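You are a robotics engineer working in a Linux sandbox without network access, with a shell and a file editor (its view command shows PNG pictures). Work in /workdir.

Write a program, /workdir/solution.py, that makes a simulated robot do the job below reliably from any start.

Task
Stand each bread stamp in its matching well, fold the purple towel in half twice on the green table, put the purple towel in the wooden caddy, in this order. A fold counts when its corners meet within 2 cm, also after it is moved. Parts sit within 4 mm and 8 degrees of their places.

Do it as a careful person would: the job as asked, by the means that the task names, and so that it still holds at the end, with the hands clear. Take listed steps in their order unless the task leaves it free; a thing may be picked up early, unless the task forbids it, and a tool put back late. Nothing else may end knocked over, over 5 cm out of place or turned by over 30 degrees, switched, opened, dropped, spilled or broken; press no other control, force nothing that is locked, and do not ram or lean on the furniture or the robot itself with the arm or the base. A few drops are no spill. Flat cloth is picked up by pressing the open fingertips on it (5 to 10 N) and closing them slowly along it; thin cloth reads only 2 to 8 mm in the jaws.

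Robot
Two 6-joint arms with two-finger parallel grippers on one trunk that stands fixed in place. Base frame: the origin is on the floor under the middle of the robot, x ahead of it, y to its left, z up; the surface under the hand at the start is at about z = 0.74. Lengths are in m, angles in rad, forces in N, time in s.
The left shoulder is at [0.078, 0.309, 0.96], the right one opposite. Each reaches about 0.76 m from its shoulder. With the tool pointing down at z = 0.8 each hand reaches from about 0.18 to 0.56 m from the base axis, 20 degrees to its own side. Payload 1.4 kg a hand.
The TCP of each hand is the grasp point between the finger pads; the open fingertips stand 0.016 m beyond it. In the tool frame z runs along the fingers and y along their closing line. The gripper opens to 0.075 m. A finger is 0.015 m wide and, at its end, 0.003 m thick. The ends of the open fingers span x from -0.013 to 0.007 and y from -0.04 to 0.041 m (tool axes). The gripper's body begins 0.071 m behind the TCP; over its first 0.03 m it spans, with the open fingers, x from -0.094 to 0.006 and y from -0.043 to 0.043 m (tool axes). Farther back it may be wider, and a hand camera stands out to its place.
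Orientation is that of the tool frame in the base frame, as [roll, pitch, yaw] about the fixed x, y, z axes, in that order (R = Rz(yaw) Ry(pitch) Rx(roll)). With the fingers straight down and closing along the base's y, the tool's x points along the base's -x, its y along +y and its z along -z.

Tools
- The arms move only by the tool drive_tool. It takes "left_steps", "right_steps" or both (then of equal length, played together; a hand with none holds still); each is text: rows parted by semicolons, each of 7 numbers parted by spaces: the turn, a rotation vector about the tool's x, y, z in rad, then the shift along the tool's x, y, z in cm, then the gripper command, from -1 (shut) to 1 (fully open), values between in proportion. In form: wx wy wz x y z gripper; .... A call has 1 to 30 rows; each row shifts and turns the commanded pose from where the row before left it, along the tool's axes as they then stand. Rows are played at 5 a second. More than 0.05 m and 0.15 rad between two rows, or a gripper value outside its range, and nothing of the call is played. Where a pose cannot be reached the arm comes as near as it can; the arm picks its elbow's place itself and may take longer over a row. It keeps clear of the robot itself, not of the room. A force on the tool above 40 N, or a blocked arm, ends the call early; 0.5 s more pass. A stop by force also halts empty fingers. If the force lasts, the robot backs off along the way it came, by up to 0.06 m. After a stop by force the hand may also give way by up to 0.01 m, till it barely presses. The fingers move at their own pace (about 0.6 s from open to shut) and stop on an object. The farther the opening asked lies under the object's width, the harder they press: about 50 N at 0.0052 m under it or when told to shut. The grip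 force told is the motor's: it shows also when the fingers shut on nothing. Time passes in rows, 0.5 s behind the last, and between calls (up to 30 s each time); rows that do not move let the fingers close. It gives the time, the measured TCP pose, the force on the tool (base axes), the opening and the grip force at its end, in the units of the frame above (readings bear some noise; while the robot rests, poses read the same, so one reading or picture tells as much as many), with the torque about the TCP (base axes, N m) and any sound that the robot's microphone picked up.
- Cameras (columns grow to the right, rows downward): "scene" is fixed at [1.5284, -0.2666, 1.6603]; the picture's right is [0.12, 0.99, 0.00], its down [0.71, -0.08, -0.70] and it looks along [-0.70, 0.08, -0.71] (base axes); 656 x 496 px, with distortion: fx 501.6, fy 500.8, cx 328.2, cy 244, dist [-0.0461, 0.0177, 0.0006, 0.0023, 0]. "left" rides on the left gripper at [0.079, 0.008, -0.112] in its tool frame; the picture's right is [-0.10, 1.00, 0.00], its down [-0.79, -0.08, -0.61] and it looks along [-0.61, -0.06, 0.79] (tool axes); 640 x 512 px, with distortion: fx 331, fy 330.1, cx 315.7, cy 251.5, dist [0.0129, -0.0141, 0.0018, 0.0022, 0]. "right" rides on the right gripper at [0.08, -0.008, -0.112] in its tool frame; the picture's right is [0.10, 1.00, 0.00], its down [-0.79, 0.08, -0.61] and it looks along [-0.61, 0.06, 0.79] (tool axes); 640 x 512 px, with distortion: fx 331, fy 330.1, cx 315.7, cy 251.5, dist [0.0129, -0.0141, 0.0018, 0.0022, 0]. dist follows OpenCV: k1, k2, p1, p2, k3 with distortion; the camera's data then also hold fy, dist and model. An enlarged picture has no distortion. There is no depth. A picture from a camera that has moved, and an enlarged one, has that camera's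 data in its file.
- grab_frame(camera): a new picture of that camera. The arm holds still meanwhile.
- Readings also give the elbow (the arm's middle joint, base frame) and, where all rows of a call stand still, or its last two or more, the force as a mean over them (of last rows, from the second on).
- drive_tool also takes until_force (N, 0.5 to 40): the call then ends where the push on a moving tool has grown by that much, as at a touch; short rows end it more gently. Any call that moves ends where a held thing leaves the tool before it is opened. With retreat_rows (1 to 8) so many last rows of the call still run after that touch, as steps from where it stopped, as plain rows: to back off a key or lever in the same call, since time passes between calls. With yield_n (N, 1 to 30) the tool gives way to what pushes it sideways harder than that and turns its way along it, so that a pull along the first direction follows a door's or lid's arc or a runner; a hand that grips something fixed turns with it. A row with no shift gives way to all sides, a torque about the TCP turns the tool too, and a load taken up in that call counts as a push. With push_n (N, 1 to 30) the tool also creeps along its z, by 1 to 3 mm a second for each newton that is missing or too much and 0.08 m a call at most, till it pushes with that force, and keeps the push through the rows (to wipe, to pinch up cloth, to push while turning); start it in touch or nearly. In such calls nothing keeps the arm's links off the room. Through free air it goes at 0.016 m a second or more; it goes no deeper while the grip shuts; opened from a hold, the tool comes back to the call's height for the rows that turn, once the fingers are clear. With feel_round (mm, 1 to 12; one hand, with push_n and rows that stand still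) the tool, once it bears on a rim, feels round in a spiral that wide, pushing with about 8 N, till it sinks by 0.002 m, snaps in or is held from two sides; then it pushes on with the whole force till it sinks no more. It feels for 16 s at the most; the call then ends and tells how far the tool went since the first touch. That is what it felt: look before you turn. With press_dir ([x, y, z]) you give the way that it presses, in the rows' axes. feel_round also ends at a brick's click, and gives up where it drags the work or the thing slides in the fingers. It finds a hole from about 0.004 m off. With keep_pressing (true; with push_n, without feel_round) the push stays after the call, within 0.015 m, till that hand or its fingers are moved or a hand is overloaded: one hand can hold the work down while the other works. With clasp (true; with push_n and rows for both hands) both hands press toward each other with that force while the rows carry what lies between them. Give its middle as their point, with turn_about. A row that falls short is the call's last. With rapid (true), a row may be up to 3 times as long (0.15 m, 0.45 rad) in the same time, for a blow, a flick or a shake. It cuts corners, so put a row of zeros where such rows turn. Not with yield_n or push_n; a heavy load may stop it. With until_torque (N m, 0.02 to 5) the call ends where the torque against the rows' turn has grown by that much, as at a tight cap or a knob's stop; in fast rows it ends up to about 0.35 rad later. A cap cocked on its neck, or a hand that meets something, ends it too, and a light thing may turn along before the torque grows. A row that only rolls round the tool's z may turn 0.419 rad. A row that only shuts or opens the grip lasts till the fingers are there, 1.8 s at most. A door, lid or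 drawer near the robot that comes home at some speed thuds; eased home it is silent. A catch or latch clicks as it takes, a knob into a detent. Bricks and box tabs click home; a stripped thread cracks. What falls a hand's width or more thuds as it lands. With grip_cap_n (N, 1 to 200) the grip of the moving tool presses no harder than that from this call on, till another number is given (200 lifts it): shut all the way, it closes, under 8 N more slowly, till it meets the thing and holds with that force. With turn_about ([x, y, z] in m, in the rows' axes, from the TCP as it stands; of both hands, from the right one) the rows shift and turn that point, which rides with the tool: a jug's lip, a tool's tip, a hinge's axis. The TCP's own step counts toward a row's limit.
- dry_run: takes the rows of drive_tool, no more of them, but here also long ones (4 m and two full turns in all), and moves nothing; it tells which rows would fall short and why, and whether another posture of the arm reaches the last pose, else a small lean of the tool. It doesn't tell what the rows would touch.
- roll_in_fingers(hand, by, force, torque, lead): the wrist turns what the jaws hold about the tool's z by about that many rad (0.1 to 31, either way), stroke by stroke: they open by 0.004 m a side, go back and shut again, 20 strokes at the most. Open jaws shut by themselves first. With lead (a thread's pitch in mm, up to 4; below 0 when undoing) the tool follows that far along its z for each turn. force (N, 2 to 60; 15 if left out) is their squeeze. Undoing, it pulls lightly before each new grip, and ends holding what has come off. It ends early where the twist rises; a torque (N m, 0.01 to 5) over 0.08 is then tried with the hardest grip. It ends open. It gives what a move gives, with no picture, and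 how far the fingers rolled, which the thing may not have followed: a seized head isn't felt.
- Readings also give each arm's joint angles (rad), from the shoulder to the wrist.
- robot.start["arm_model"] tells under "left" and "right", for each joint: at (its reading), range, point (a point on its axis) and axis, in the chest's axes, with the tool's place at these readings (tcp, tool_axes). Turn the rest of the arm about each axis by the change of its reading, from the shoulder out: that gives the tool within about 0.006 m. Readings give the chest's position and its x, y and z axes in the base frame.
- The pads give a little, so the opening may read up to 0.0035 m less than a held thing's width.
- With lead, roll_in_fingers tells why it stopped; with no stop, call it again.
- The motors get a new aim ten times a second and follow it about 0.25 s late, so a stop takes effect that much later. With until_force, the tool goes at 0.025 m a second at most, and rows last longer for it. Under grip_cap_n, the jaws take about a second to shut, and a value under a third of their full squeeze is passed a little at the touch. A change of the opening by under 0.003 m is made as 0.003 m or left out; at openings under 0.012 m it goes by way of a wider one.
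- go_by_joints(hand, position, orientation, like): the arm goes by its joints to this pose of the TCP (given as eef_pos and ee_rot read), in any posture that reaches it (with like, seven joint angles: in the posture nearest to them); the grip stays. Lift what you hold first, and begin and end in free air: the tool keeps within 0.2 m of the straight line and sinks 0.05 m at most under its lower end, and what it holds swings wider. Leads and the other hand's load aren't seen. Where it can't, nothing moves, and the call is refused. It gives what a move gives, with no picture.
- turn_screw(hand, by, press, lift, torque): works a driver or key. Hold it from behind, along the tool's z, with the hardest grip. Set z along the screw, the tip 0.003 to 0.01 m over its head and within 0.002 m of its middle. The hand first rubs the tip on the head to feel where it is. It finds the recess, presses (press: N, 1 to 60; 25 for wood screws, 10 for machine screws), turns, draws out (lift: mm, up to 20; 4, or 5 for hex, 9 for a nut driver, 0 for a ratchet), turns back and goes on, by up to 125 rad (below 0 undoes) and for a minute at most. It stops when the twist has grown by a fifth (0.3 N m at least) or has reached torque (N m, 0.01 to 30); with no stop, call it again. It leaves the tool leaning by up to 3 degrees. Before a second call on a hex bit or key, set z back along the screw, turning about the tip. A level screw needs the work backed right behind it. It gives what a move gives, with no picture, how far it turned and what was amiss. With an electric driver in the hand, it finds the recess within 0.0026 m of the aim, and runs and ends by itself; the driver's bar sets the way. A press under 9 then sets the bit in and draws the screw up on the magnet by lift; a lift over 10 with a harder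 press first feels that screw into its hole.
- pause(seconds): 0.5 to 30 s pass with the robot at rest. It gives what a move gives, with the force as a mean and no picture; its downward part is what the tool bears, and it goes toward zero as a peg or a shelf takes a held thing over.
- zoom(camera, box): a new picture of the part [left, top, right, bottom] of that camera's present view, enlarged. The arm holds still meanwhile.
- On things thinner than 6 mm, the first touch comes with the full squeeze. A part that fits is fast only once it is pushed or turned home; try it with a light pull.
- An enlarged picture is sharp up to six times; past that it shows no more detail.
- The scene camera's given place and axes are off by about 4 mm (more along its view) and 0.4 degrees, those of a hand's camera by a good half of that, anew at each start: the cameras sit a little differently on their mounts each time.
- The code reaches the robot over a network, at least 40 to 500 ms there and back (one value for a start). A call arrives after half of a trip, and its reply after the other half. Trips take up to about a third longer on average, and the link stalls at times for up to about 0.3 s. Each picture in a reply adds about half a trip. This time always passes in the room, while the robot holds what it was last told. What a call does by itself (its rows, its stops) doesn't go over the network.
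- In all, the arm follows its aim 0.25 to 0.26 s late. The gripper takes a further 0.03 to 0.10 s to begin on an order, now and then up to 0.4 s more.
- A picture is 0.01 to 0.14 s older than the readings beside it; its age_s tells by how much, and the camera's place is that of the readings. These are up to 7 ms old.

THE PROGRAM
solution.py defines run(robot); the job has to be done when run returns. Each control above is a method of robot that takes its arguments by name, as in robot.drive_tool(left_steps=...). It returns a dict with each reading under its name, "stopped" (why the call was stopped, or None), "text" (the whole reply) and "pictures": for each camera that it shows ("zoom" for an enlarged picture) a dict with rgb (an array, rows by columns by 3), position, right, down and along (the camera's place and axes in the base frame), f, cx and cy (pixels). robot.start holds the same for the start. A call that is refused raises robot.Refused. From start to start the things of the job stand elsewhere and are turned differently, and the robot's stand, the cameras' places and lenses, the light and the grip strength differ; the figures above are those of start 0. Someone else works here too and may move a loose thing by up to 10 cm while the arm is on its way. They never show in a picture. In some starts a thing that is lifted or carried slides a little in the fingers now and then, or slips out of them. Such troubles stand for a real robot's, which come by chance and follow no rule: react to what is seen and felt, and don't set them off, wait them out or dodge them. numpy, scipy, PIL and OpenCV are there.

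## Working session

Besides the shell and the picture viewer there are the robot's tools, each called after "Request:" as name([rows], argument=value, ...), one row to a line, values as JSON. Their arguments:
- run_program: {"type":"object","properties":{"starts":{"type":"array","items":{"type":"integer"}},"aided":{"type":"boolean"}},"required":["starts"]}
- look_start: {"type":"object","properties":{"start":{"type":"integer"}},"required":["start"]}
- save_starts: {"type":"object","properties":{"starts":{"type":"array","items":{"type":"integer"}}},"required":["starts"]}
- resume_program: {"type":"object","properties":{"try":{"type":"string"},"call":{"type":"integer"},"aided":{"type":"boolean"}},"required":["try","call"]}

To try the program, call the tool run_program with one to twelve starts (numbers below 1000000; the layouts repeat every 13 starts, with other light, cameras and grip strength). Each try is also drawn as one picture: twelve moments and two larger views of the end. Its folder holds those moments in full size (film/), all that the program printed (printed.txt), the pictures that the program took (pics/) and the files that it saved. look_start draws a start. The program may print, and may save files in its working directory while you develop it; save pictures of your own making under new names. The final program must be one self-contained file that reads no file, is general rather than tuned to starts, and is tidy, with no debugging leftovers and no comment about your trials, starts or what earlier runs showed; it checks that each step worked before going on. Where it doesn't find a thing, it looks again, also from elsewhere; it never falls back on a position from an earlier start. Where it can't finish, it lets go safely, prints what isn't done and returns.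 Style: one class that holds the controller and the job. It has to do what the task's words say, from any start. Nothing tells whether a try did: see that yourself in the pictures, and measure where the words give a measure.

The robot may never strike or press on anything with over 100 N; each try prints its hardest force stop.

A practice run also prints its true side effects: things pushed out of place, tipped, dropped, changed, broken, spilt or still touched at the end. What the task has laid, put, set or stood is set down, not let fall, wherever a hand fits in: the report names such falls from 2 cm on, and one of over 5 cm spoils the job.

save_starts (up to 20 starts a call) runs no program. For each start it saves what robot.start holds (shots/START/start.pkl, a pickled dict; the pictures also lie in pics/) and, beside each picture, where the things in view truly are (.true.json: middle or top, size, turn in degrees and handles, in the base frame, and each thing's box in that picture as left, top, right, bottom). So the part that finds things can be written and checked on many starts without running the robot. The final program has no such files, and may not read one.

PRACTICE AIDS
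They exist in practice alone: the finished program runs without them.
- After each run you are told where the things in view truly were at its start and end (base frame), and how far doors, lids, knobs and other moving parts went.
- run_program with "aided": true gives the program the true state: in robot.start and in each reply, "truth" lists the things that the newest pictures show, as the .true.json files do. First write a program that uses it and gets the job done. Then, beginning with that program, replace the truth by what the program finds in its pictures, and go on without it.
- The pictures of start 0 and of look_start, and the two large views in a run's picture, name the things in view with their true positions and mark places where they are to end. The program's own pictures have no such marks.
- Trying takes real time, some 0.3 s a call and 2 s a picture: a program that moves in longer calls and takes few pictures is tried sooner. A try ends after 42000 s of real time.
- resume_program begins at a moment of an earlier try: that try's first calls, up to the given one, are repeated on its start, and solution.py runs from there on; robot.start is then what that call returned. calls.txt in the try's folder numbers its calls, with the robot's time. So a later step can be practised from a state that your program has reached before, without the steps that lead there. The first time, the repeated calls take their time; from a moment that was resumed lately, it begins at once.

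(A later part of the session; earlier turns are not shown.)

View /workdir/v/a.png

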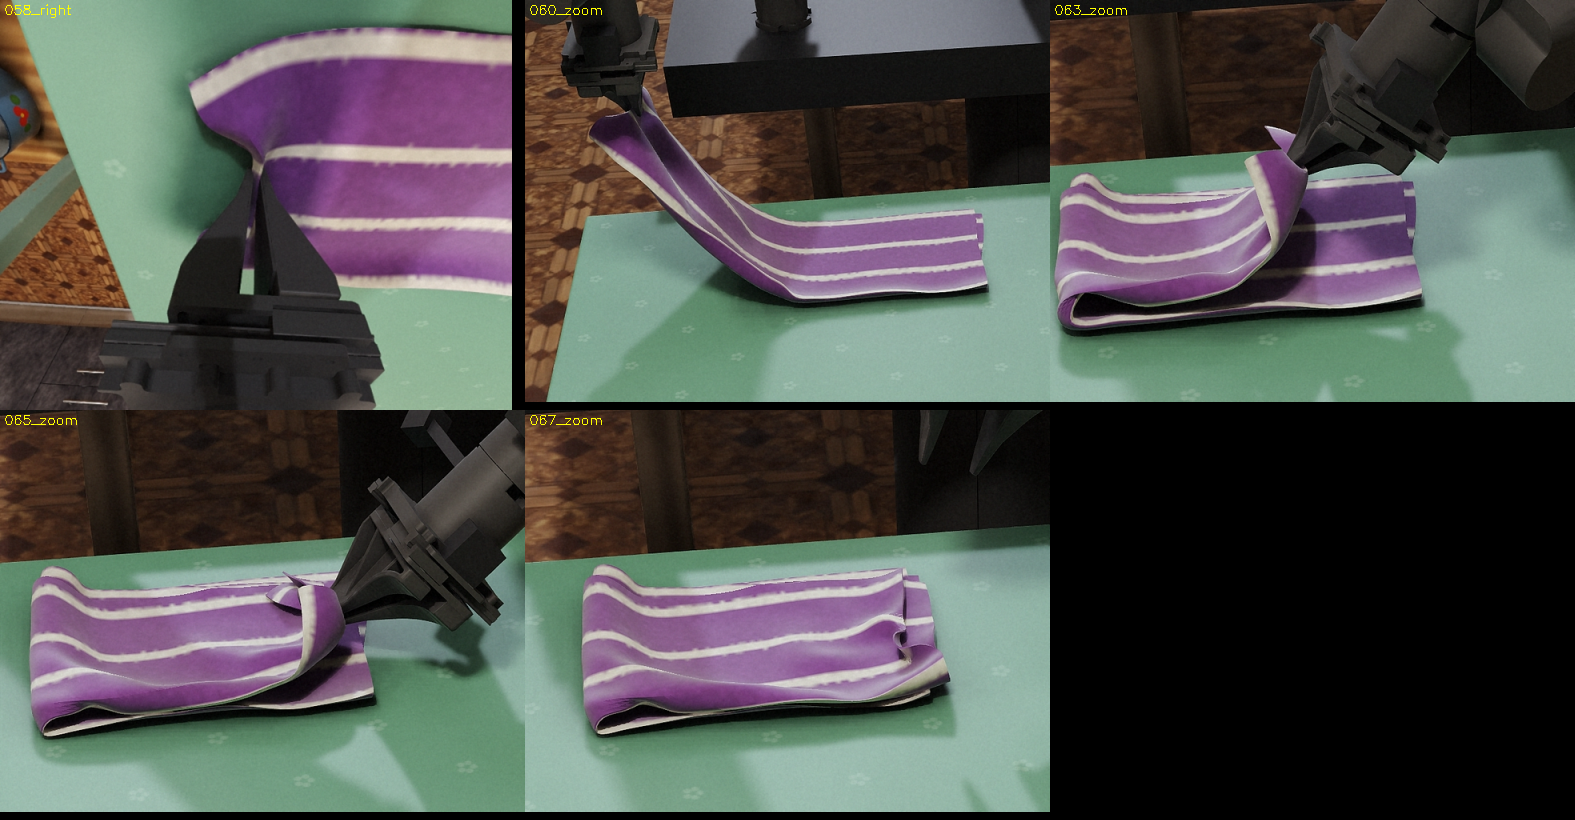

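```bash
cd /workdir/src; ls -la; cat a_head.py
```

```text
total 160
drwxr-xr-x 2 agent agent  4096 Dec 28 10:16 .
drwxr-xr-x 9 agent agent  4096 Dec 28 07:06 ..
-rw-r--r-- 1 agent agent 23331 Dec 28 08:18 a_head.py
-rw-r--r-- 1 agent agent 10296 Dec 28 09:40 b_job.py
-rwxr-xr-x 1 agent agent   199 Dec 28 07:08 build.sh
-rw-r--r-- 1 agent agent  3517 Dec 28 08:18 c_towel.py
-rw-r--r-- 1 agent agent  4640 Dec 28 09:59 dev_tail.py
-rw-r--r-- 1 agent agent   956 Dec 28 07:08 e1.py
-rw-r--r-- 1 agent agent  1059 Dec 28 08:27 e10.py
-rw-r--r-- 1 agent agent  1350 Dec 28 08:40 e11.py
-rw-r--r-- 1 agent agent   907 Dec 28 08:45 e12.py
-rw-r--r-- 1 agent agent  1019 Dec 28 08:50 e13.py
-rw-r--r-- 1 agent agent  1691 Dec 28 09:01 e14.py
-rw-r--r-- 1 agent agent  1369 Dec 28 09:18 e15.py
-rw-r--r-- 1 agent agent  2724 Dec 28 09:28 e16.py
-rw-r--r-- 1 agent agent  1565 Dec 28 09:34 e17.py
-rw-r--r-- 1 agent agent  1387 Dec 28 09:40 e18.py
-rw-r--r-- 1 agent agent  1202 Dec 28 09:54 e19.py
-rw-r--r-- 1 agent agent  1793 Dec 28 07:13 e2.py
-rw-r--r-- 1 agent agent   552 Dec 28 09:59 e20.py
-rw-r--r-- 1 agent agent  1694 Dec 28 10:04 e21.py
-rw-r--r-- 1 agent agent  1210 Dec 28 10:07 e22.py
-rw-r--r-- 1 agent agent  1026 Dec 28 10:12 e23.py
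-rw-r--r-- 1 agent agent  1466 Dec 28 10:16 e24.py
-rw-r--r-- 1 agent agent  1502 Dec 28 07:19 e3.py
-rw-r--r-- 1 agent agent  1423 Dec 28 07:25 e4.py
-rw-r--r-- 1 agent agent  1638 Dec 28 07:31 e5.py
-rw-r--r-- 1 agent agent  1843 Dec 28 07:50 e6.py
-rw-r--r-- 1 agent agent  2565 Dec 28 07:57 e7.py
-rw-r--r-- 1 agent agent   996 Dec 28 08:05 e8.py
-rw-r--r-- 1 agent agent  2269 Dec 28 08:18 e9.py
-rwxr-xr-x 1 agent agent   273 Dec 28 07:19 last.sh
"""Stands five bread stamps in their wells, folds a towel twice and lays it in the caddy.

Things are found by fitting their known shapes to the pictures. The caddy also serves as the
target against which the scene camera and the joints of both arms are calibrated.
Lengths are in m and angles in rad, in the base frame unless a comment says otherwise.
"""
from collections import namedtuple
from itertools import permutations, product
from types import SimpleNamespace as Record

import cv2
import numpy as np
from scipy.optimize import least_squares
from scipy.spatial.transform import Rotation

X, Y, Z = np.eye(3)
TABLE_Z = 0.74

LEFT, RIGHT = "left", "right"
SIDE = {LEFT: 1, RIGHT: -1}
JOINT_RANGE = np.array([[-2.58, 3.01], [-1.53, 2.05], [0.04, 3.05], [-1.53, 1.53], [0.04, 3.1], [-2.05, 2.05]])
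JOINT_STIFFNESS = np.array([80, 80, 80, 10, 10, 10])  # N m per rad
UPPER_ARM, FOREARM = 0.264, np.array([0.245, 0, 0.06])
WRIST_TO_TCP = np.array([0.044, 0, 0.1663])
FINGERTIP = np.array([-0.003, 0, 0.016])
FULL_OPENING = 0.075

# The five stamps and their wells go by their colours, from the largest to the smallest.
RED, YELLOW, WHITE, GREEN, BLUE, WOOD, TABLE, BOARD, GREY, PURPLE = range(10)
STAMP_NAMES = ("largest", "large", "medium", "small", "smallest")
HEAD_RADIUS = np.array([0.027, 0.0235, 0.02, 0.017, 0.014])
WELLS = np.array([[x, 0.101, 0.008] for x in (-0.1034, -0.0388, 0.0188, 0.0704, 0.1165)])
TOWEL_WIDTH, TOWEL_LENGTH = 0.317, 0.46

# Each colour as a chain of regressions on g = log(green), r = log(red) - g and b = log(blue) - g:
# mean and spread of g; mean, slope on g and spread of r; mean, slopes on g and r, spread of b.
COLOURS = np.float32([
    [3.48, 0.45, 1.30, -0.25, 0.15, -0.37, 0.08, -0.09, 0.12],
    [4.52, 0.45, 0.42, -0.28, 0.07, -1.43, -0.38, -1.64, 0.19],
    [4.89, 0.33, 0.11, -0.16, 0.05, -0.18, 0.00, -1.04, 0.05],
    [4.24, 0.45, -0.67, -0.19, 0.19, -0.85, 0.05, 0.16, 0.12],
    [3.81, 0.45, -0.37, -0.12, 0.17, 0.34, -0.07, -0.52, 0.08],
    [4.71, 0.40, 0.38, -0.33, 0.07, -0.67, -0.10, -1.12, 0.17],
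    [5.05, 0.35, -0.25, 0.20, 0.08, -0.21, 0.15, 0.00, 0.07],
    [5.12, 0.22, 0.15, -0.22, 0.04, -0.37, 0.10, -1.57, 0.05],
    [3.65, 0.42, 0.06, 0.01, 0.07, -0.13, 0.05, -0.06, 0.09],
    [4.55, 0.45, 0.44, -0.35, 0.11, 0.40, -0.10, 0.59, 0.08]])


# A stage of a move: the TCP's pose, the jaws' opening, a downward push in N and the least number of
# rows to take for it. What is None stays as it was.
Step = namedtuple("Step", "position axes opening push rows", defaults=[None] * 5)


class Trouble(Exception):
    """A step did not go as planned."""


# ---------------------------------------------------------------- geometry and kinematics

def turn(vector):
    return cv2.Rodrigues(np.asarray(vector, float))[0]


def turn_between(start, end):
    """The rotation vector, in the axes of start, that leads to end."""
    return Rotation.from_matrix(start.T @ end).as_rotvec()


def unit(vector):
    return vector / np.linalg.norm(vector, axis=-1, keepdims=True)


def heading(vector):
    return np.arctan2(vector[1], vector[0])


def level(angle):
    return np.array([np.cos(angle), np.sin(angle), 0])


def flat(point):
    return np.array([point[0], point[1], TABLE_Z])


def tool_axes(azimuth, tilt, roll=0.0):
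    """Fingers down, then tilted to point toward the azimuth, then rolled about themselves."""
    return turn(azimuth * Z) @ turn(-tilt * Y) @ np.diag([-1.0, 1, -1]) @ turn(roll * Z)


def fingertips(position, axes):
    return position + axes @ FINGERTIP


def tips_at(point, axes, *rest, **named):
    """The step that brings the middle of the fingertips to a point."""
    return Step(point - axes @ FINGERTIP, axes, *rest, **named)


def between(start, end, part):
    position, opening, push = (old + part * (new - old) for old, new in
                               ((start.position, end.position), (start.opening, end.opening), (start.push, end.push)))
    return Step(position, start.axes @ turn(part * turn_between(start.axes, end.axes)), opening, push)


def shoulder(hand):
    return np.array([0.06, 0.3 * SIDE[hand], 0.96])


def pose_of(hand, q):
    """The position and axes of the TCP at these joint angles."""
    side = SIDE[hand]
    axes = turn(-side * q[0] * Z)
    position = shoulder(hand) + axes @ (0.02 * X)
    for angle, link in ((q[1], UPPER_ARM * Z), (q[2] - np.pi / 2, FOREARM), (q[3], 0.074 * X)):
        axes = axes @ turn(angle * Y)
        position = position + axes @ link
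    axes = axes @ turn(side * (q[4] - np.pi / 2) * Z) @ turn(-side * q[5] * X) @ turn(np.pi / 2 * Y)
    return position + axes @ WRIST_TO_TCP, axes


def joints_of(hand, position, axes):
    """The joint angles for a pose, and the room they leave to their limits (below 0: out of reach)."""
    wrist = position - axes @ WRIST_TO_TCP - shoulder(hand)
    azimuth = heading(wrist)
    local = turn(-azimuth * Z) @ axes
    lean = np.arcsin(np.clip(local[1, 2], -1, 1))
    pitch = (np.arctan2(-local[2, 2], local[0, 2]) + np.pi / 2) % (2 * np.pi) - np.pi / 2
    rest = (turn(pitch * Y) @ turn(lean * Z)).T @ local
    out = np.hypot(*wrist[:2]) - 0.02 - 0.074 * np.cos(pitch)
    up = wrist[2] + 0.074 * np.sin(pitch)
    span, fore = np.hypot(out, up), np.linalg.norm(FOREARM)
    bend = np.arccos(np.clip((span ** 2 - UPPER_ARM ** 2 - fore ** 2) / (2 * UPPER_ARM * fore), -1, 1))
    lift = np.arctan2(out, up) - np.arctan2(fore * np.sin(bend), UPPER_ARM + fore * np.cos(bend))
    elbow = bend + np.arctan2(FOREARM[2], FOREARM[0])
    side = SIDE[hand]
    q = np.array([-side * azimuth, lift, elbow, pitch - lift - elbow + np.pi / 2, np.pi / 2 + side * lean,
                  -side * np.arctan2(rest[2, 1], rest[1, 1])])
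    return q, min(10 * (UPPER_ARM + fore - span), *(q - JOINT_RANGE[:, 0]), *(JOINT_RANGE[:, 1] - q))


# ---------------------------------------------------------------- shapes
# A body has axes R and an origin t. It consists of cones (x, y, r0, z0, r1, z1, colour) around
# its z and of boxes (two corners, colour). Colour -1 marks a surface of no definite colour.

def lathe(x, y, profile, colours):
    return [(x, y, *profile[i], *profile[i + 1], colour) for i, colour in enumerate(colours)]


def caddy_body(axes, origin):
    cones = []
    for kind, ((x, y, floor), r) in enumerate(zip(WELLS, HEAD_RADIUS)):
        ring = [(r + 0.0043, floor), (r + 0.0043, 0.0246), (r + 0.003, 0.0247), (r + 0.0005, floor)]
        cones += lathe(x, y, ring, [kind] * 3)
    x, y, wall, floor, top = 0.1448, 0.14, 0.0065, 0.008, 0.0288
    boxes = [(-x, -y, 0, x, y, floor, WOOD)]
    boxes += [(-x, at, floor, x, at + wall, top, WOOD) for at in (-y, 0.062, y - wall)]
    boxes += [(at, -y, floor, at + wall, y, top, WOOD) for at in (-x, x - wall)]
    return Record(R=axes, t=origin, cones=np.array(cones), boxes=np.array(boxes))


def board_body(axes, origin):
    return Record(R=axes, t=origin, cones=np.zeros((0, 7)), boxes=np.array([[-0.16, -0.04, 0, 0.16, 0.04, 0.01, BOARD]]))


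def stamp_body(kind, axes, origin):
    r = HEAD_RADIUS[kind]
    profile = [(0, 0), (r - 0.002, 0.0001), (r - 0.002, 0.0099), (r, 0.01), (r, 0.0183), (r, 0.0256), (r, 0.0262),
               (0.0086, 0.036), (0.0132, 0.0697), (0.0124, 0.0864), (0.0067, 0.092), (0, 0.0921)]
    cones = lathe(0, 0, profile, [-1, -1, -1, WOOD, kind] + [WOOD] * 6)
    return Record(R=axes, t=origin, cones=np.array(cones), boxes=np.zeros((0, 7)), kind=kind)


def placed(body, points):
    return points @ body.R.T + body.t


# ---------------------------------------------------------------- pictures

def make_view(picture):
    """An undistorted picture with its camera (K, R, t) and each pixel's chance of each colour."""
    matrix = np.array([[picture["f"], 0, picture["cx"]], [0, picture.get("fy", picture["f"]), picture["cy"]], [0, 0, 1]])
    rgb = picture["rgb"]
    if picture.get("dist") is not None:
        rgb = cv2.undistort(rgb, matrix, np.array(picture["dist"], float))
    image = cv2.GaussianBlur(rgb.astype(np.float32), (0, 0), 0.7)
    axes = Rotation.from_matrix(np.stack([picture[name] for name in ("right", "down", "along")], 1)).as_matrix()
    return Record(image=image, chance=colour_chances(image), K=matrix, R=axes, t=np.array(picture["position"], float))


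def colour_chances(image):
    """How well each pixel suits each colour, from 0 to 1, after balancing the picture on the table's green."""
    red, green, blue = cv2.split(np.log(image + 6))
    tones = np.array([green, red - green, blue - green])
    table = (tones[0] > 4.3) & (tones[1] < -0.1) & (abs(tones[2] + 0.2) < 0.25)
    if table.mean() > 0.03:
        tones -= 0.7 * (np.median(tones[:, table], axis=1) - COLOURS[TABLE, [0, 2, 5]])[:, None, None]
    chance = []
    for g0, g_spread, r0, r_on_g, r_spread, b0, b_on_g, b_on_r, b_spread in COLOURS:
        g, r, b = tones[0] - g0, tones[1] - r0, tones[2] - b0
        miss = (g / g_spread) ** 2 + ((r - r_on_g * g) / r_spread) ** 2 + ((b - b_on_g * g - b_on_r * r) / b_spread) ** 2
        chance.append((1 + miss / 8) ** -4.5 / (g_spread * r_spread * b_spread) ** 0.7)
    chance = np.array(chance) / sum(chance) * np.clip((image.max(2) - 8) / 20, 0, 1)
    chance[WOOD] += 0.3 * (chance[WHITE] + chance[BOARD] + chance[YELLOW])
    return chance


def project(view, points):
    seen = (points - view.t) @ view.R @ view.K.T
    return seen[..., :2] / np.maximum(seen[..., 2:], 1e-3)


def rays(view, pixels):
    return np.concatenate([pixels, np.ones_like(pixels[..., :1])], -1) @ np.linalg.inv(view.K).T @ view.R.T


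def on_level(view, pixels, height):
    ray = rays(view, pixels)
    return view.t + ray * (height - view.t[2]) / np.minimum(ray[..., 2:], -1e-6)


def chance_at(view, colour, pixels):
    """The chance of a colour at these pixels; 0 outside the picture."""
    height, width = view.image.shape[:2]
    x, y = np.moveaxis(np.rint(pixels).astype(int), -1, 0)
    return view.chance[colour, y.clip(0, height - 1), x.clip(0, width - 1)] * ((x >= 0) & (x < width) & (y >= 0) & (y < height))


def cast(view, pixels, bodies):
    """Depth, colour and body index (-1: the table) of what these pixels should show."""
    ray = rays(view, pixels)
    depth = (TABLE_Z - view.t[2]) / np.minimum(ray[:, 2], -1e-6)
    colour, owner = np.full(len(ray), TABLE), np.full(len(ray), -1)
    for index, body in enumerate(bodies):
        eye, way = (view.t - body.t) @ body.R, ray @ body.R + 1e-12
        wx, wy, wz = way.T[:, :, None]
        x, y, r0, z0, r1, z1, colours = body.cones.T
        slope = (r1 - r0) / (z1 - z0)
        dx, dy, radius = eye[0] - x, eye[1] - y, r0 + slope * (eye[2] - z0)
        a, b = wx ** 2 + wy ** 2 - (slope * wz) ** 2, dx * wx + dy * wy - radius * slope * wz
        root = b * b - a * (dx ** 2 + dy ** 2 - radius ** 2)
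        hits = (np.array([-1, 1])[:, None, None] * np.sqrt(abs(root)) - b) / a
        part = (eye[2] + hits * wz - z0) / (z1 - z0)
        hits = np.where((root > 0) & (part >= 0) & (part <= 1) & (hits > 0), hits, np.inf).min(0)
        low, high = (body.boxes[:, :3] - eye) / way[:, None], (body.boxes[:, 3:6] - eye) / way[:, None]
        enter, leave = np.minimum(low, high).max(2), np.maximum(low, high).min(2)
        hits = np.hstack([hits, np.where((enter < leave) & (enter > 0), enter, np.inf)])
        nearer = hits.min(1) < depth
        depth[nearer], owner[nearer] = hits.min(1)[nearer], index
        colour[nearer] = np.r_[colours, body.boxes[:, 6]][hits.argmin(1)[nearer]]
    return depth, colour, owner


def outline(view, body):
    """Points on a body's rims, level edges and silhouette, and their tangents, in its own frame."""
    eye = (view.t - body.t) @ body.R
    gap = 4 * max(np.linalg.norm(eye), 0.15) / view.K[0, 0]
    points, tangents, lines = [], [], []
    for x, y, r0, z0, r1, z1, _ in body.cones:
        middle = np.array([x, y, 0])
        for radius, z in [(r0, z0), (r1, z1)] if z1 < z0 else [(r0, z0)]:
            angles = np.linspace(0, 2 * np.pi, int(2 * np.pi * radius / gap), endpoint=False)
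            around = np.c_[np.cos(angles), np.sin(angles), 0 * angles]
            points.append(middle + radius * around + z * Z)
            tangents.append(np.cross(Z, around))
        grazing = (r0 + (r1 - r0) * (eye[2] - z0) / (z1 - z0)) / np.hypot(eye[0] - x, eye[1] - y)
        if abs(grazing) < 1 and abs(z1 - z0) > 0.002:
            for angle in heading(eye - middle) + np.array([1, -1]) * np.arccos(grazing):
                lines.append((middle + r0 * level(angle) + z0 * Z, middle + r1 * level(angle) + z1 * Z))
    for x0, y0, z0, x1, y1, z1, _ in body.boxes:
        for z in (z0, z1):
            corners = np.array([[x0, y0, z], [x1, y0, z], [x1, y1, z], [x0, y1, z]])
            lines += zip(corners, np.roll(corners, 1, 0))
    for start, end in lines:
        count = max(1, int(np.linalg.norm(end - start) / gap))
        points.append(start + (np.arange(count)[:, None] + 0.5) / count * (end - start))
        tangents.append(np.tile(unit(end - start), (count, 1)))
    return np.vstack(points), np.vstack(tangents)


def expected_edges(view, body, others):
    """The outline points that should show as a change from one colour to another."""
    points, tangents = outline(view, body)
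    pixels = project(view, placed(body, points))
    normals = unit((project(view, placed(body, points + 1e-4 * tangents)) - pixels) @ [[0, 1], [-1, 0]] + 1e-12)
    distance = (placed(body, points) - view.t) @ view.R[:, 2]
    keep = (pixels > 4).all(1) & (pixels < np.array(view.image.shape[1::-1]) - 5).all(1) & (distance > 0.02)
    points, pixels, normals, distance = points[keep], pixels[keep], normals[keep], distance[keep]
    probes = np.vstack([pixels + step * normals for step in (-2, -0.15, 0.15, 2)])
    depth, colour, owner = (found.reshape(4, -1) for found in cast(view, probes, [body, *others]))
    unhidden = depth[1:3].min(0) > distance - 0.002 - 0.004 * (depth[1:3].max(0) > distance + 0.004)
    keep = (colour[1] != colour[2]) & (colour[0] == colour[1]) & (colour[2] == colour[3]) & (colour.min(0) >= 0)
    keep &= unhidden & (owner[1:3] == 0).any(0)
    return Record(view=view, points=points[keep], pixels=pixels[keep], normals=normals[keep],
                  before=colour[1][keep], after=colour[2][keep])


def match_edges(edges, reach):
    """Where, within reach pixels along its normal, each expected edge is seen, and how surely."""
    view, steps = edges.view, np.arange(-reach - 3, reach + 3.01, 0.5)
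    line = (edges.pixels[:, None] + steps[:, None] * edges.normals[:, None]).astype(np.float32)
    before, after = chance_at(view, edges.before[:, None], line), chance_at(view, edges.after[:, None], line)
    fit = np.sqrt(np.maximum(before[:, :-12], before[:, 2:-10]) * np.maximum(after[:, 12:], after[:, 10:-2]))
    shade = np.sqrt(cv2.remap(view.image, line, None, cv2.INTER_LINEAR, borderMode=cv2.BORDER_REPLICATE) + 4)
    change = shade[:, 7:-5] - shade[:, 5:-7]
    change = np.linalg.norm(change - 0.6 * change.mean(2, keepdims=True), axis=2)
    steps, rows, around = steps[6:-6], np.arange(len(line)), np.array([[-1], [0], [1]])
    best = (fit * np.sqrt(change) * (1 - 0.3 * (steps / reach) ** 2)).argmax(1).clip(1, len(steps) - 2)
    for _ in range(2):
        best = (best + change[rows, best + around].argmax(0) - 1).clip(1, len(steps) - 2)
    low, peak, high = change[rows, best + around]
    offset = steps[best] + 0.5 * np.clip(0.5 * (low - high) / np.minimum(low - 2 * peak + high, -1e-6), -0.5, 0.5)
    edges.found = edges.pixels + offset[:, None] * edges.normals
    edges.weight = np.clip((fit[rows, best] - 0.15) / 0.4, 0, 1)
    return edges


def best_shift(view, body, reach, others=()):
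    """The shift of the whole outline that suits the colours best, and its score from 0 to 1."""
    edges = expected_edges(view, body, others)
    if not len(edges.points):
        return np.zeros(2), 0.0
    some = slice(None, None, len(edges.points) // 200 + 1)
    steps = np.arange(-reach, reach + 1, 2)
    shifts = np.array(list(product(steps, steps)))[:, None]
    pixels, across = edges.pixels[some] + shifts, 3 * edges.normals[some]
    score = np.sqrt(chance_at(view, edges.before[some], pixels - across) * chance_at(view, edges.after[some], pixels + across)).mean(1)
    return shifts[score.argmax(), 0], score.max()


def align(views, body, put, start, spread, reaches, others=()):
    """Fits the values with which put() places a body or a camera so that the body's edges lie as seen."""
    values = start = np.array(start, float)
    for reach in reaches:
        put(values)
        edges = [expected_edges(view, body, others) for view in views]
        edges = [match_edges(one, reach) for one in edges if len(one.points) > 3]
        if not edges:
            return Record(values=values, count=0, share=0.0, certainty=np.zeros((len(start), len(start))))
        weight, scale = np.concatenate([one.weight for one in edges]), max(0.5, reach / 4)

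        def misses(trial):
            put(trial)
            return np.concatenate([((project(e.view, placed(body, e.points)) - e.found) * e.normals).sum(1) for e in edges])

        def residuals(trial):
            miss = misses(trial)
            return np.r_[weight * np.sign(miss) * scale * np.sqrt(np.log1p((miss / scale) ** 2)), (trial - start) / spread]

        solution = least_squares(residuals, values, x_scale=0.01, max_nfev=15)
        values = solution.x
    good = (weight > 0.5) & (abs(misses(values)) < 1.2)
    return Record(values=values, count=good.sum(), share=good.mean(), certainty=solution.jac.T @ solution.jac)


def align_camera(view, body, reach, spread=(0.1, 0.02), others=()):
    """Moves a view's camera to where it sees the body as the picture does."""
    axes, origin = view.R, view.t

    def put(values):
        view.R, view.t = axes @ turn(values[:3]), origin + values[3:]

    shift = best_shift(view, body, reach, others)[0] / view.K[0, 0]
    return align([view], body, put, [shift[1], -shift[0], 0, 0, 0, 0], np.repeat(spread, 3), (14, 8, 4, 2), others)


def align_flat(views, body, reaches=(14, 8, 4, 2), others=()):
    """Slides and turns a body on the table to where the views show it."""
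    axes, origin = body.R, body.t

    def put(values):
        body.R, body.t = turn(values[2] * Z) @ axes, origin + [values[0], values[1], 0]

    return align(views, body, put, np.zeros(3), np.array([0.05, 0.05, 0.3]), reaches, others)


def find_rectangle(view, colours, half, height):
    """Turn and place of the rectangle of these colours and half size that is best ringed by the table."""
    grid = np.stack(np.meshgrid(np.arange(0.1, 1.1, 0.01), np.arange(-0.8, 0.9, 0.01), [height], indexing="ij"), -1)[:, :, 0]
    pixels = project(view, grid)
    inside, outside = sum(chance_at(view, one, pixels) for one in colours).clip(0, 1), chance_at(view, TABLE, pixels)
    cells = np.stack(np.meshgrid(*[np.arange(-26, 27) * 0.01] * 2, indexing="ij"), -1)
    best = []
    for angle in np.radians(np.arange(-90, 90, 4)):
        beyond = (abs(cells @ turn(angle * Z)[:2, :2]) - half).max(-1)
        masks = np.float32([beyond < 0, (beyond > 0.01) & (beyond < 0.03)])
        score = sum(cv2.filter2D(seen, -1, mask / mask.sum(), borderType=cv2.BORDER_CONSTANT) for seen, mask in zip((inside, outside), masks))
        best.append((score.max(), angle, score.argmax()))
    _, angle, index = max(best)
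    return turn(angle * Z), np.append(grid.reshape(-1, 3)[index, :2], TABLE_Z)



def mount_error(views):
    """How far a hand's camera sits beside its told place, going by the open fingertips in its pictures."""
    finger = np.min([view.chance[GREY] + 1 - np.clip((view.image.max(2) - 8) / 20, 0, 1) for view in views], 0) > 0.5
    camera = Record(K=views[0].K, R=views[0].mount[0], t=views[0].mount[1])
    expected, seen = project(camera, np.array([[0.004, side * 0.04, 0.016] for side in (1, -1)])), []
    for column, row in expected.astype(int) - 20:
        rows, columns = np.nonzero(largest_patch(finger[row:row + 40, column:column + 40]))
        if len(rows) < 30 or rows.min() == 0:
            return np.zeros(3)
        seen.append([column + columns[rows < rows.min() + 3].mean(), row + rows.min() - 0.5])
    return camera.R[:, :2] @ (expected - seen).mean(0) * np.linalg.norm(camera.t - FINGERTIP) / camera.K[0, 0]


def largest_patch(mask):
    count, labels, stats, _ = cv2.connectedComponentsWithStats(mask.astype(np.uint8))
    return labels == 1 + stats[1:, cv2.CC_STAT_AREA].argmax() if count > 1 else mask


def table_grid(middle, half, cell, height=0.002):
    """Points in rows along y and columns along x around a point of the table."""
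    xs, ys = (at + cell * np.arange(-round(reach / cell), round(reach / cell) + 1) for at, reach in zip(middle, half))
    return np.stack(np.meshgrid(xs, ys, [TABLE_Z + height], indexing="ij"), -1)[:, :, 0]


def from_above(view, grid):
    """The chances of the towel's ground, of its stripes and of the table at the points of a grid."""
    pixels = project(view, grid).astype(np.float32)
    layers = view.chance[PURPLE], view.chance[WHITE] + view.chance[BOARD], view.chance[TABLE]
    return np.stack([cv2.remap(layer.astype(np.float32), pixels, None, cv2.INTER_LINEAR) for layer in layers], -1)


def near_right_corner(view, point):
    """The corner of the table that is nearest to the robot and on its right."""
    grid = table_grid(point, (0.4, 0.9), 0.002, 0)
    seen = from_above(view, grid)
    top = largest_patch(cv2.morphologyEx(np.uint8(seen[..., 0] + seen[..., 2] > 0.5), cv2.MORPH_CLOSE, np.ones((9, 1))))
    near, right = grid[top.argmax(0)[top.any(0)], 0, 0], grid[0, top.argmax(1)[top.any(1)], 1]
    return flat([np.percentile(near, 30), np.median(right)])


def towel_points(view, middle, height=0.002):
    """The points of a 1 mm grid around a place at which the view shows the towel."""
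    grid = table_grid(middle, (0.35, 0.4), 0.001, height)
    seen = from_above(view, grid)
    purple = cv2.morphologyEx(np.uint8(seen[..., 0] > 0.5), cv2.MORPH_OPEN, np.ones((3, 3))) * (grid[..., 0] > 0.2)
    near = cv2.dilate(purple, cv2.getStructuringElement(cv2.MORPH_ELLIPSE, (29, 29)))
    cloth = near * (seen[..., 0] + seen[..., 1] > 0.5)
    return grid[largest_patch(cv2.morphologyEx(cv2.morphologyEx(cloth, cv2.MORPH_CLOSE, np.ones((5, 5))), cv2.MORPH_OPEN, np.ones((3, 3))))]


def corner_of(points, way):
    """The corner of a patch of points that lies farthest along a diagonal way."""
    reach = points @ unit(way)
    return flat(points[reach > reach.max() - 0.003].mean(0) + 0.003 * unit(way))


def cloth_shift(close_view, view, point):
    """How far the cloth around a point lies, in a close view, from where another view has it."""
    close, wide = from_above(close_view, table_grid(point, (0.08, 0.08), 0.001)), from_above(view, table_grid(point, (0.1, 0.1), 0.001))
    close, wide = (cv2.GaussianBlur(seen, (0, 0), 1.5) for seen in (close, wide))
    both = cv2.matchTemplate(wide.sum(2), close.sum(2), cv2.TM_CCORR)
    score = cv2.matchTemplate(wide, close, cv2.TM_CCORR) / np.maximum(both, 500)
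    shifts = table_grid(np.zeros(2), (0.02, 0.02), 0.001)[..., :2]
    best = np.unravel_index((score - 15 * (shifts ** 2).sum(2)).argmax(), score.shape)
    return np.append(-shifts[best], 0), score[best]
```

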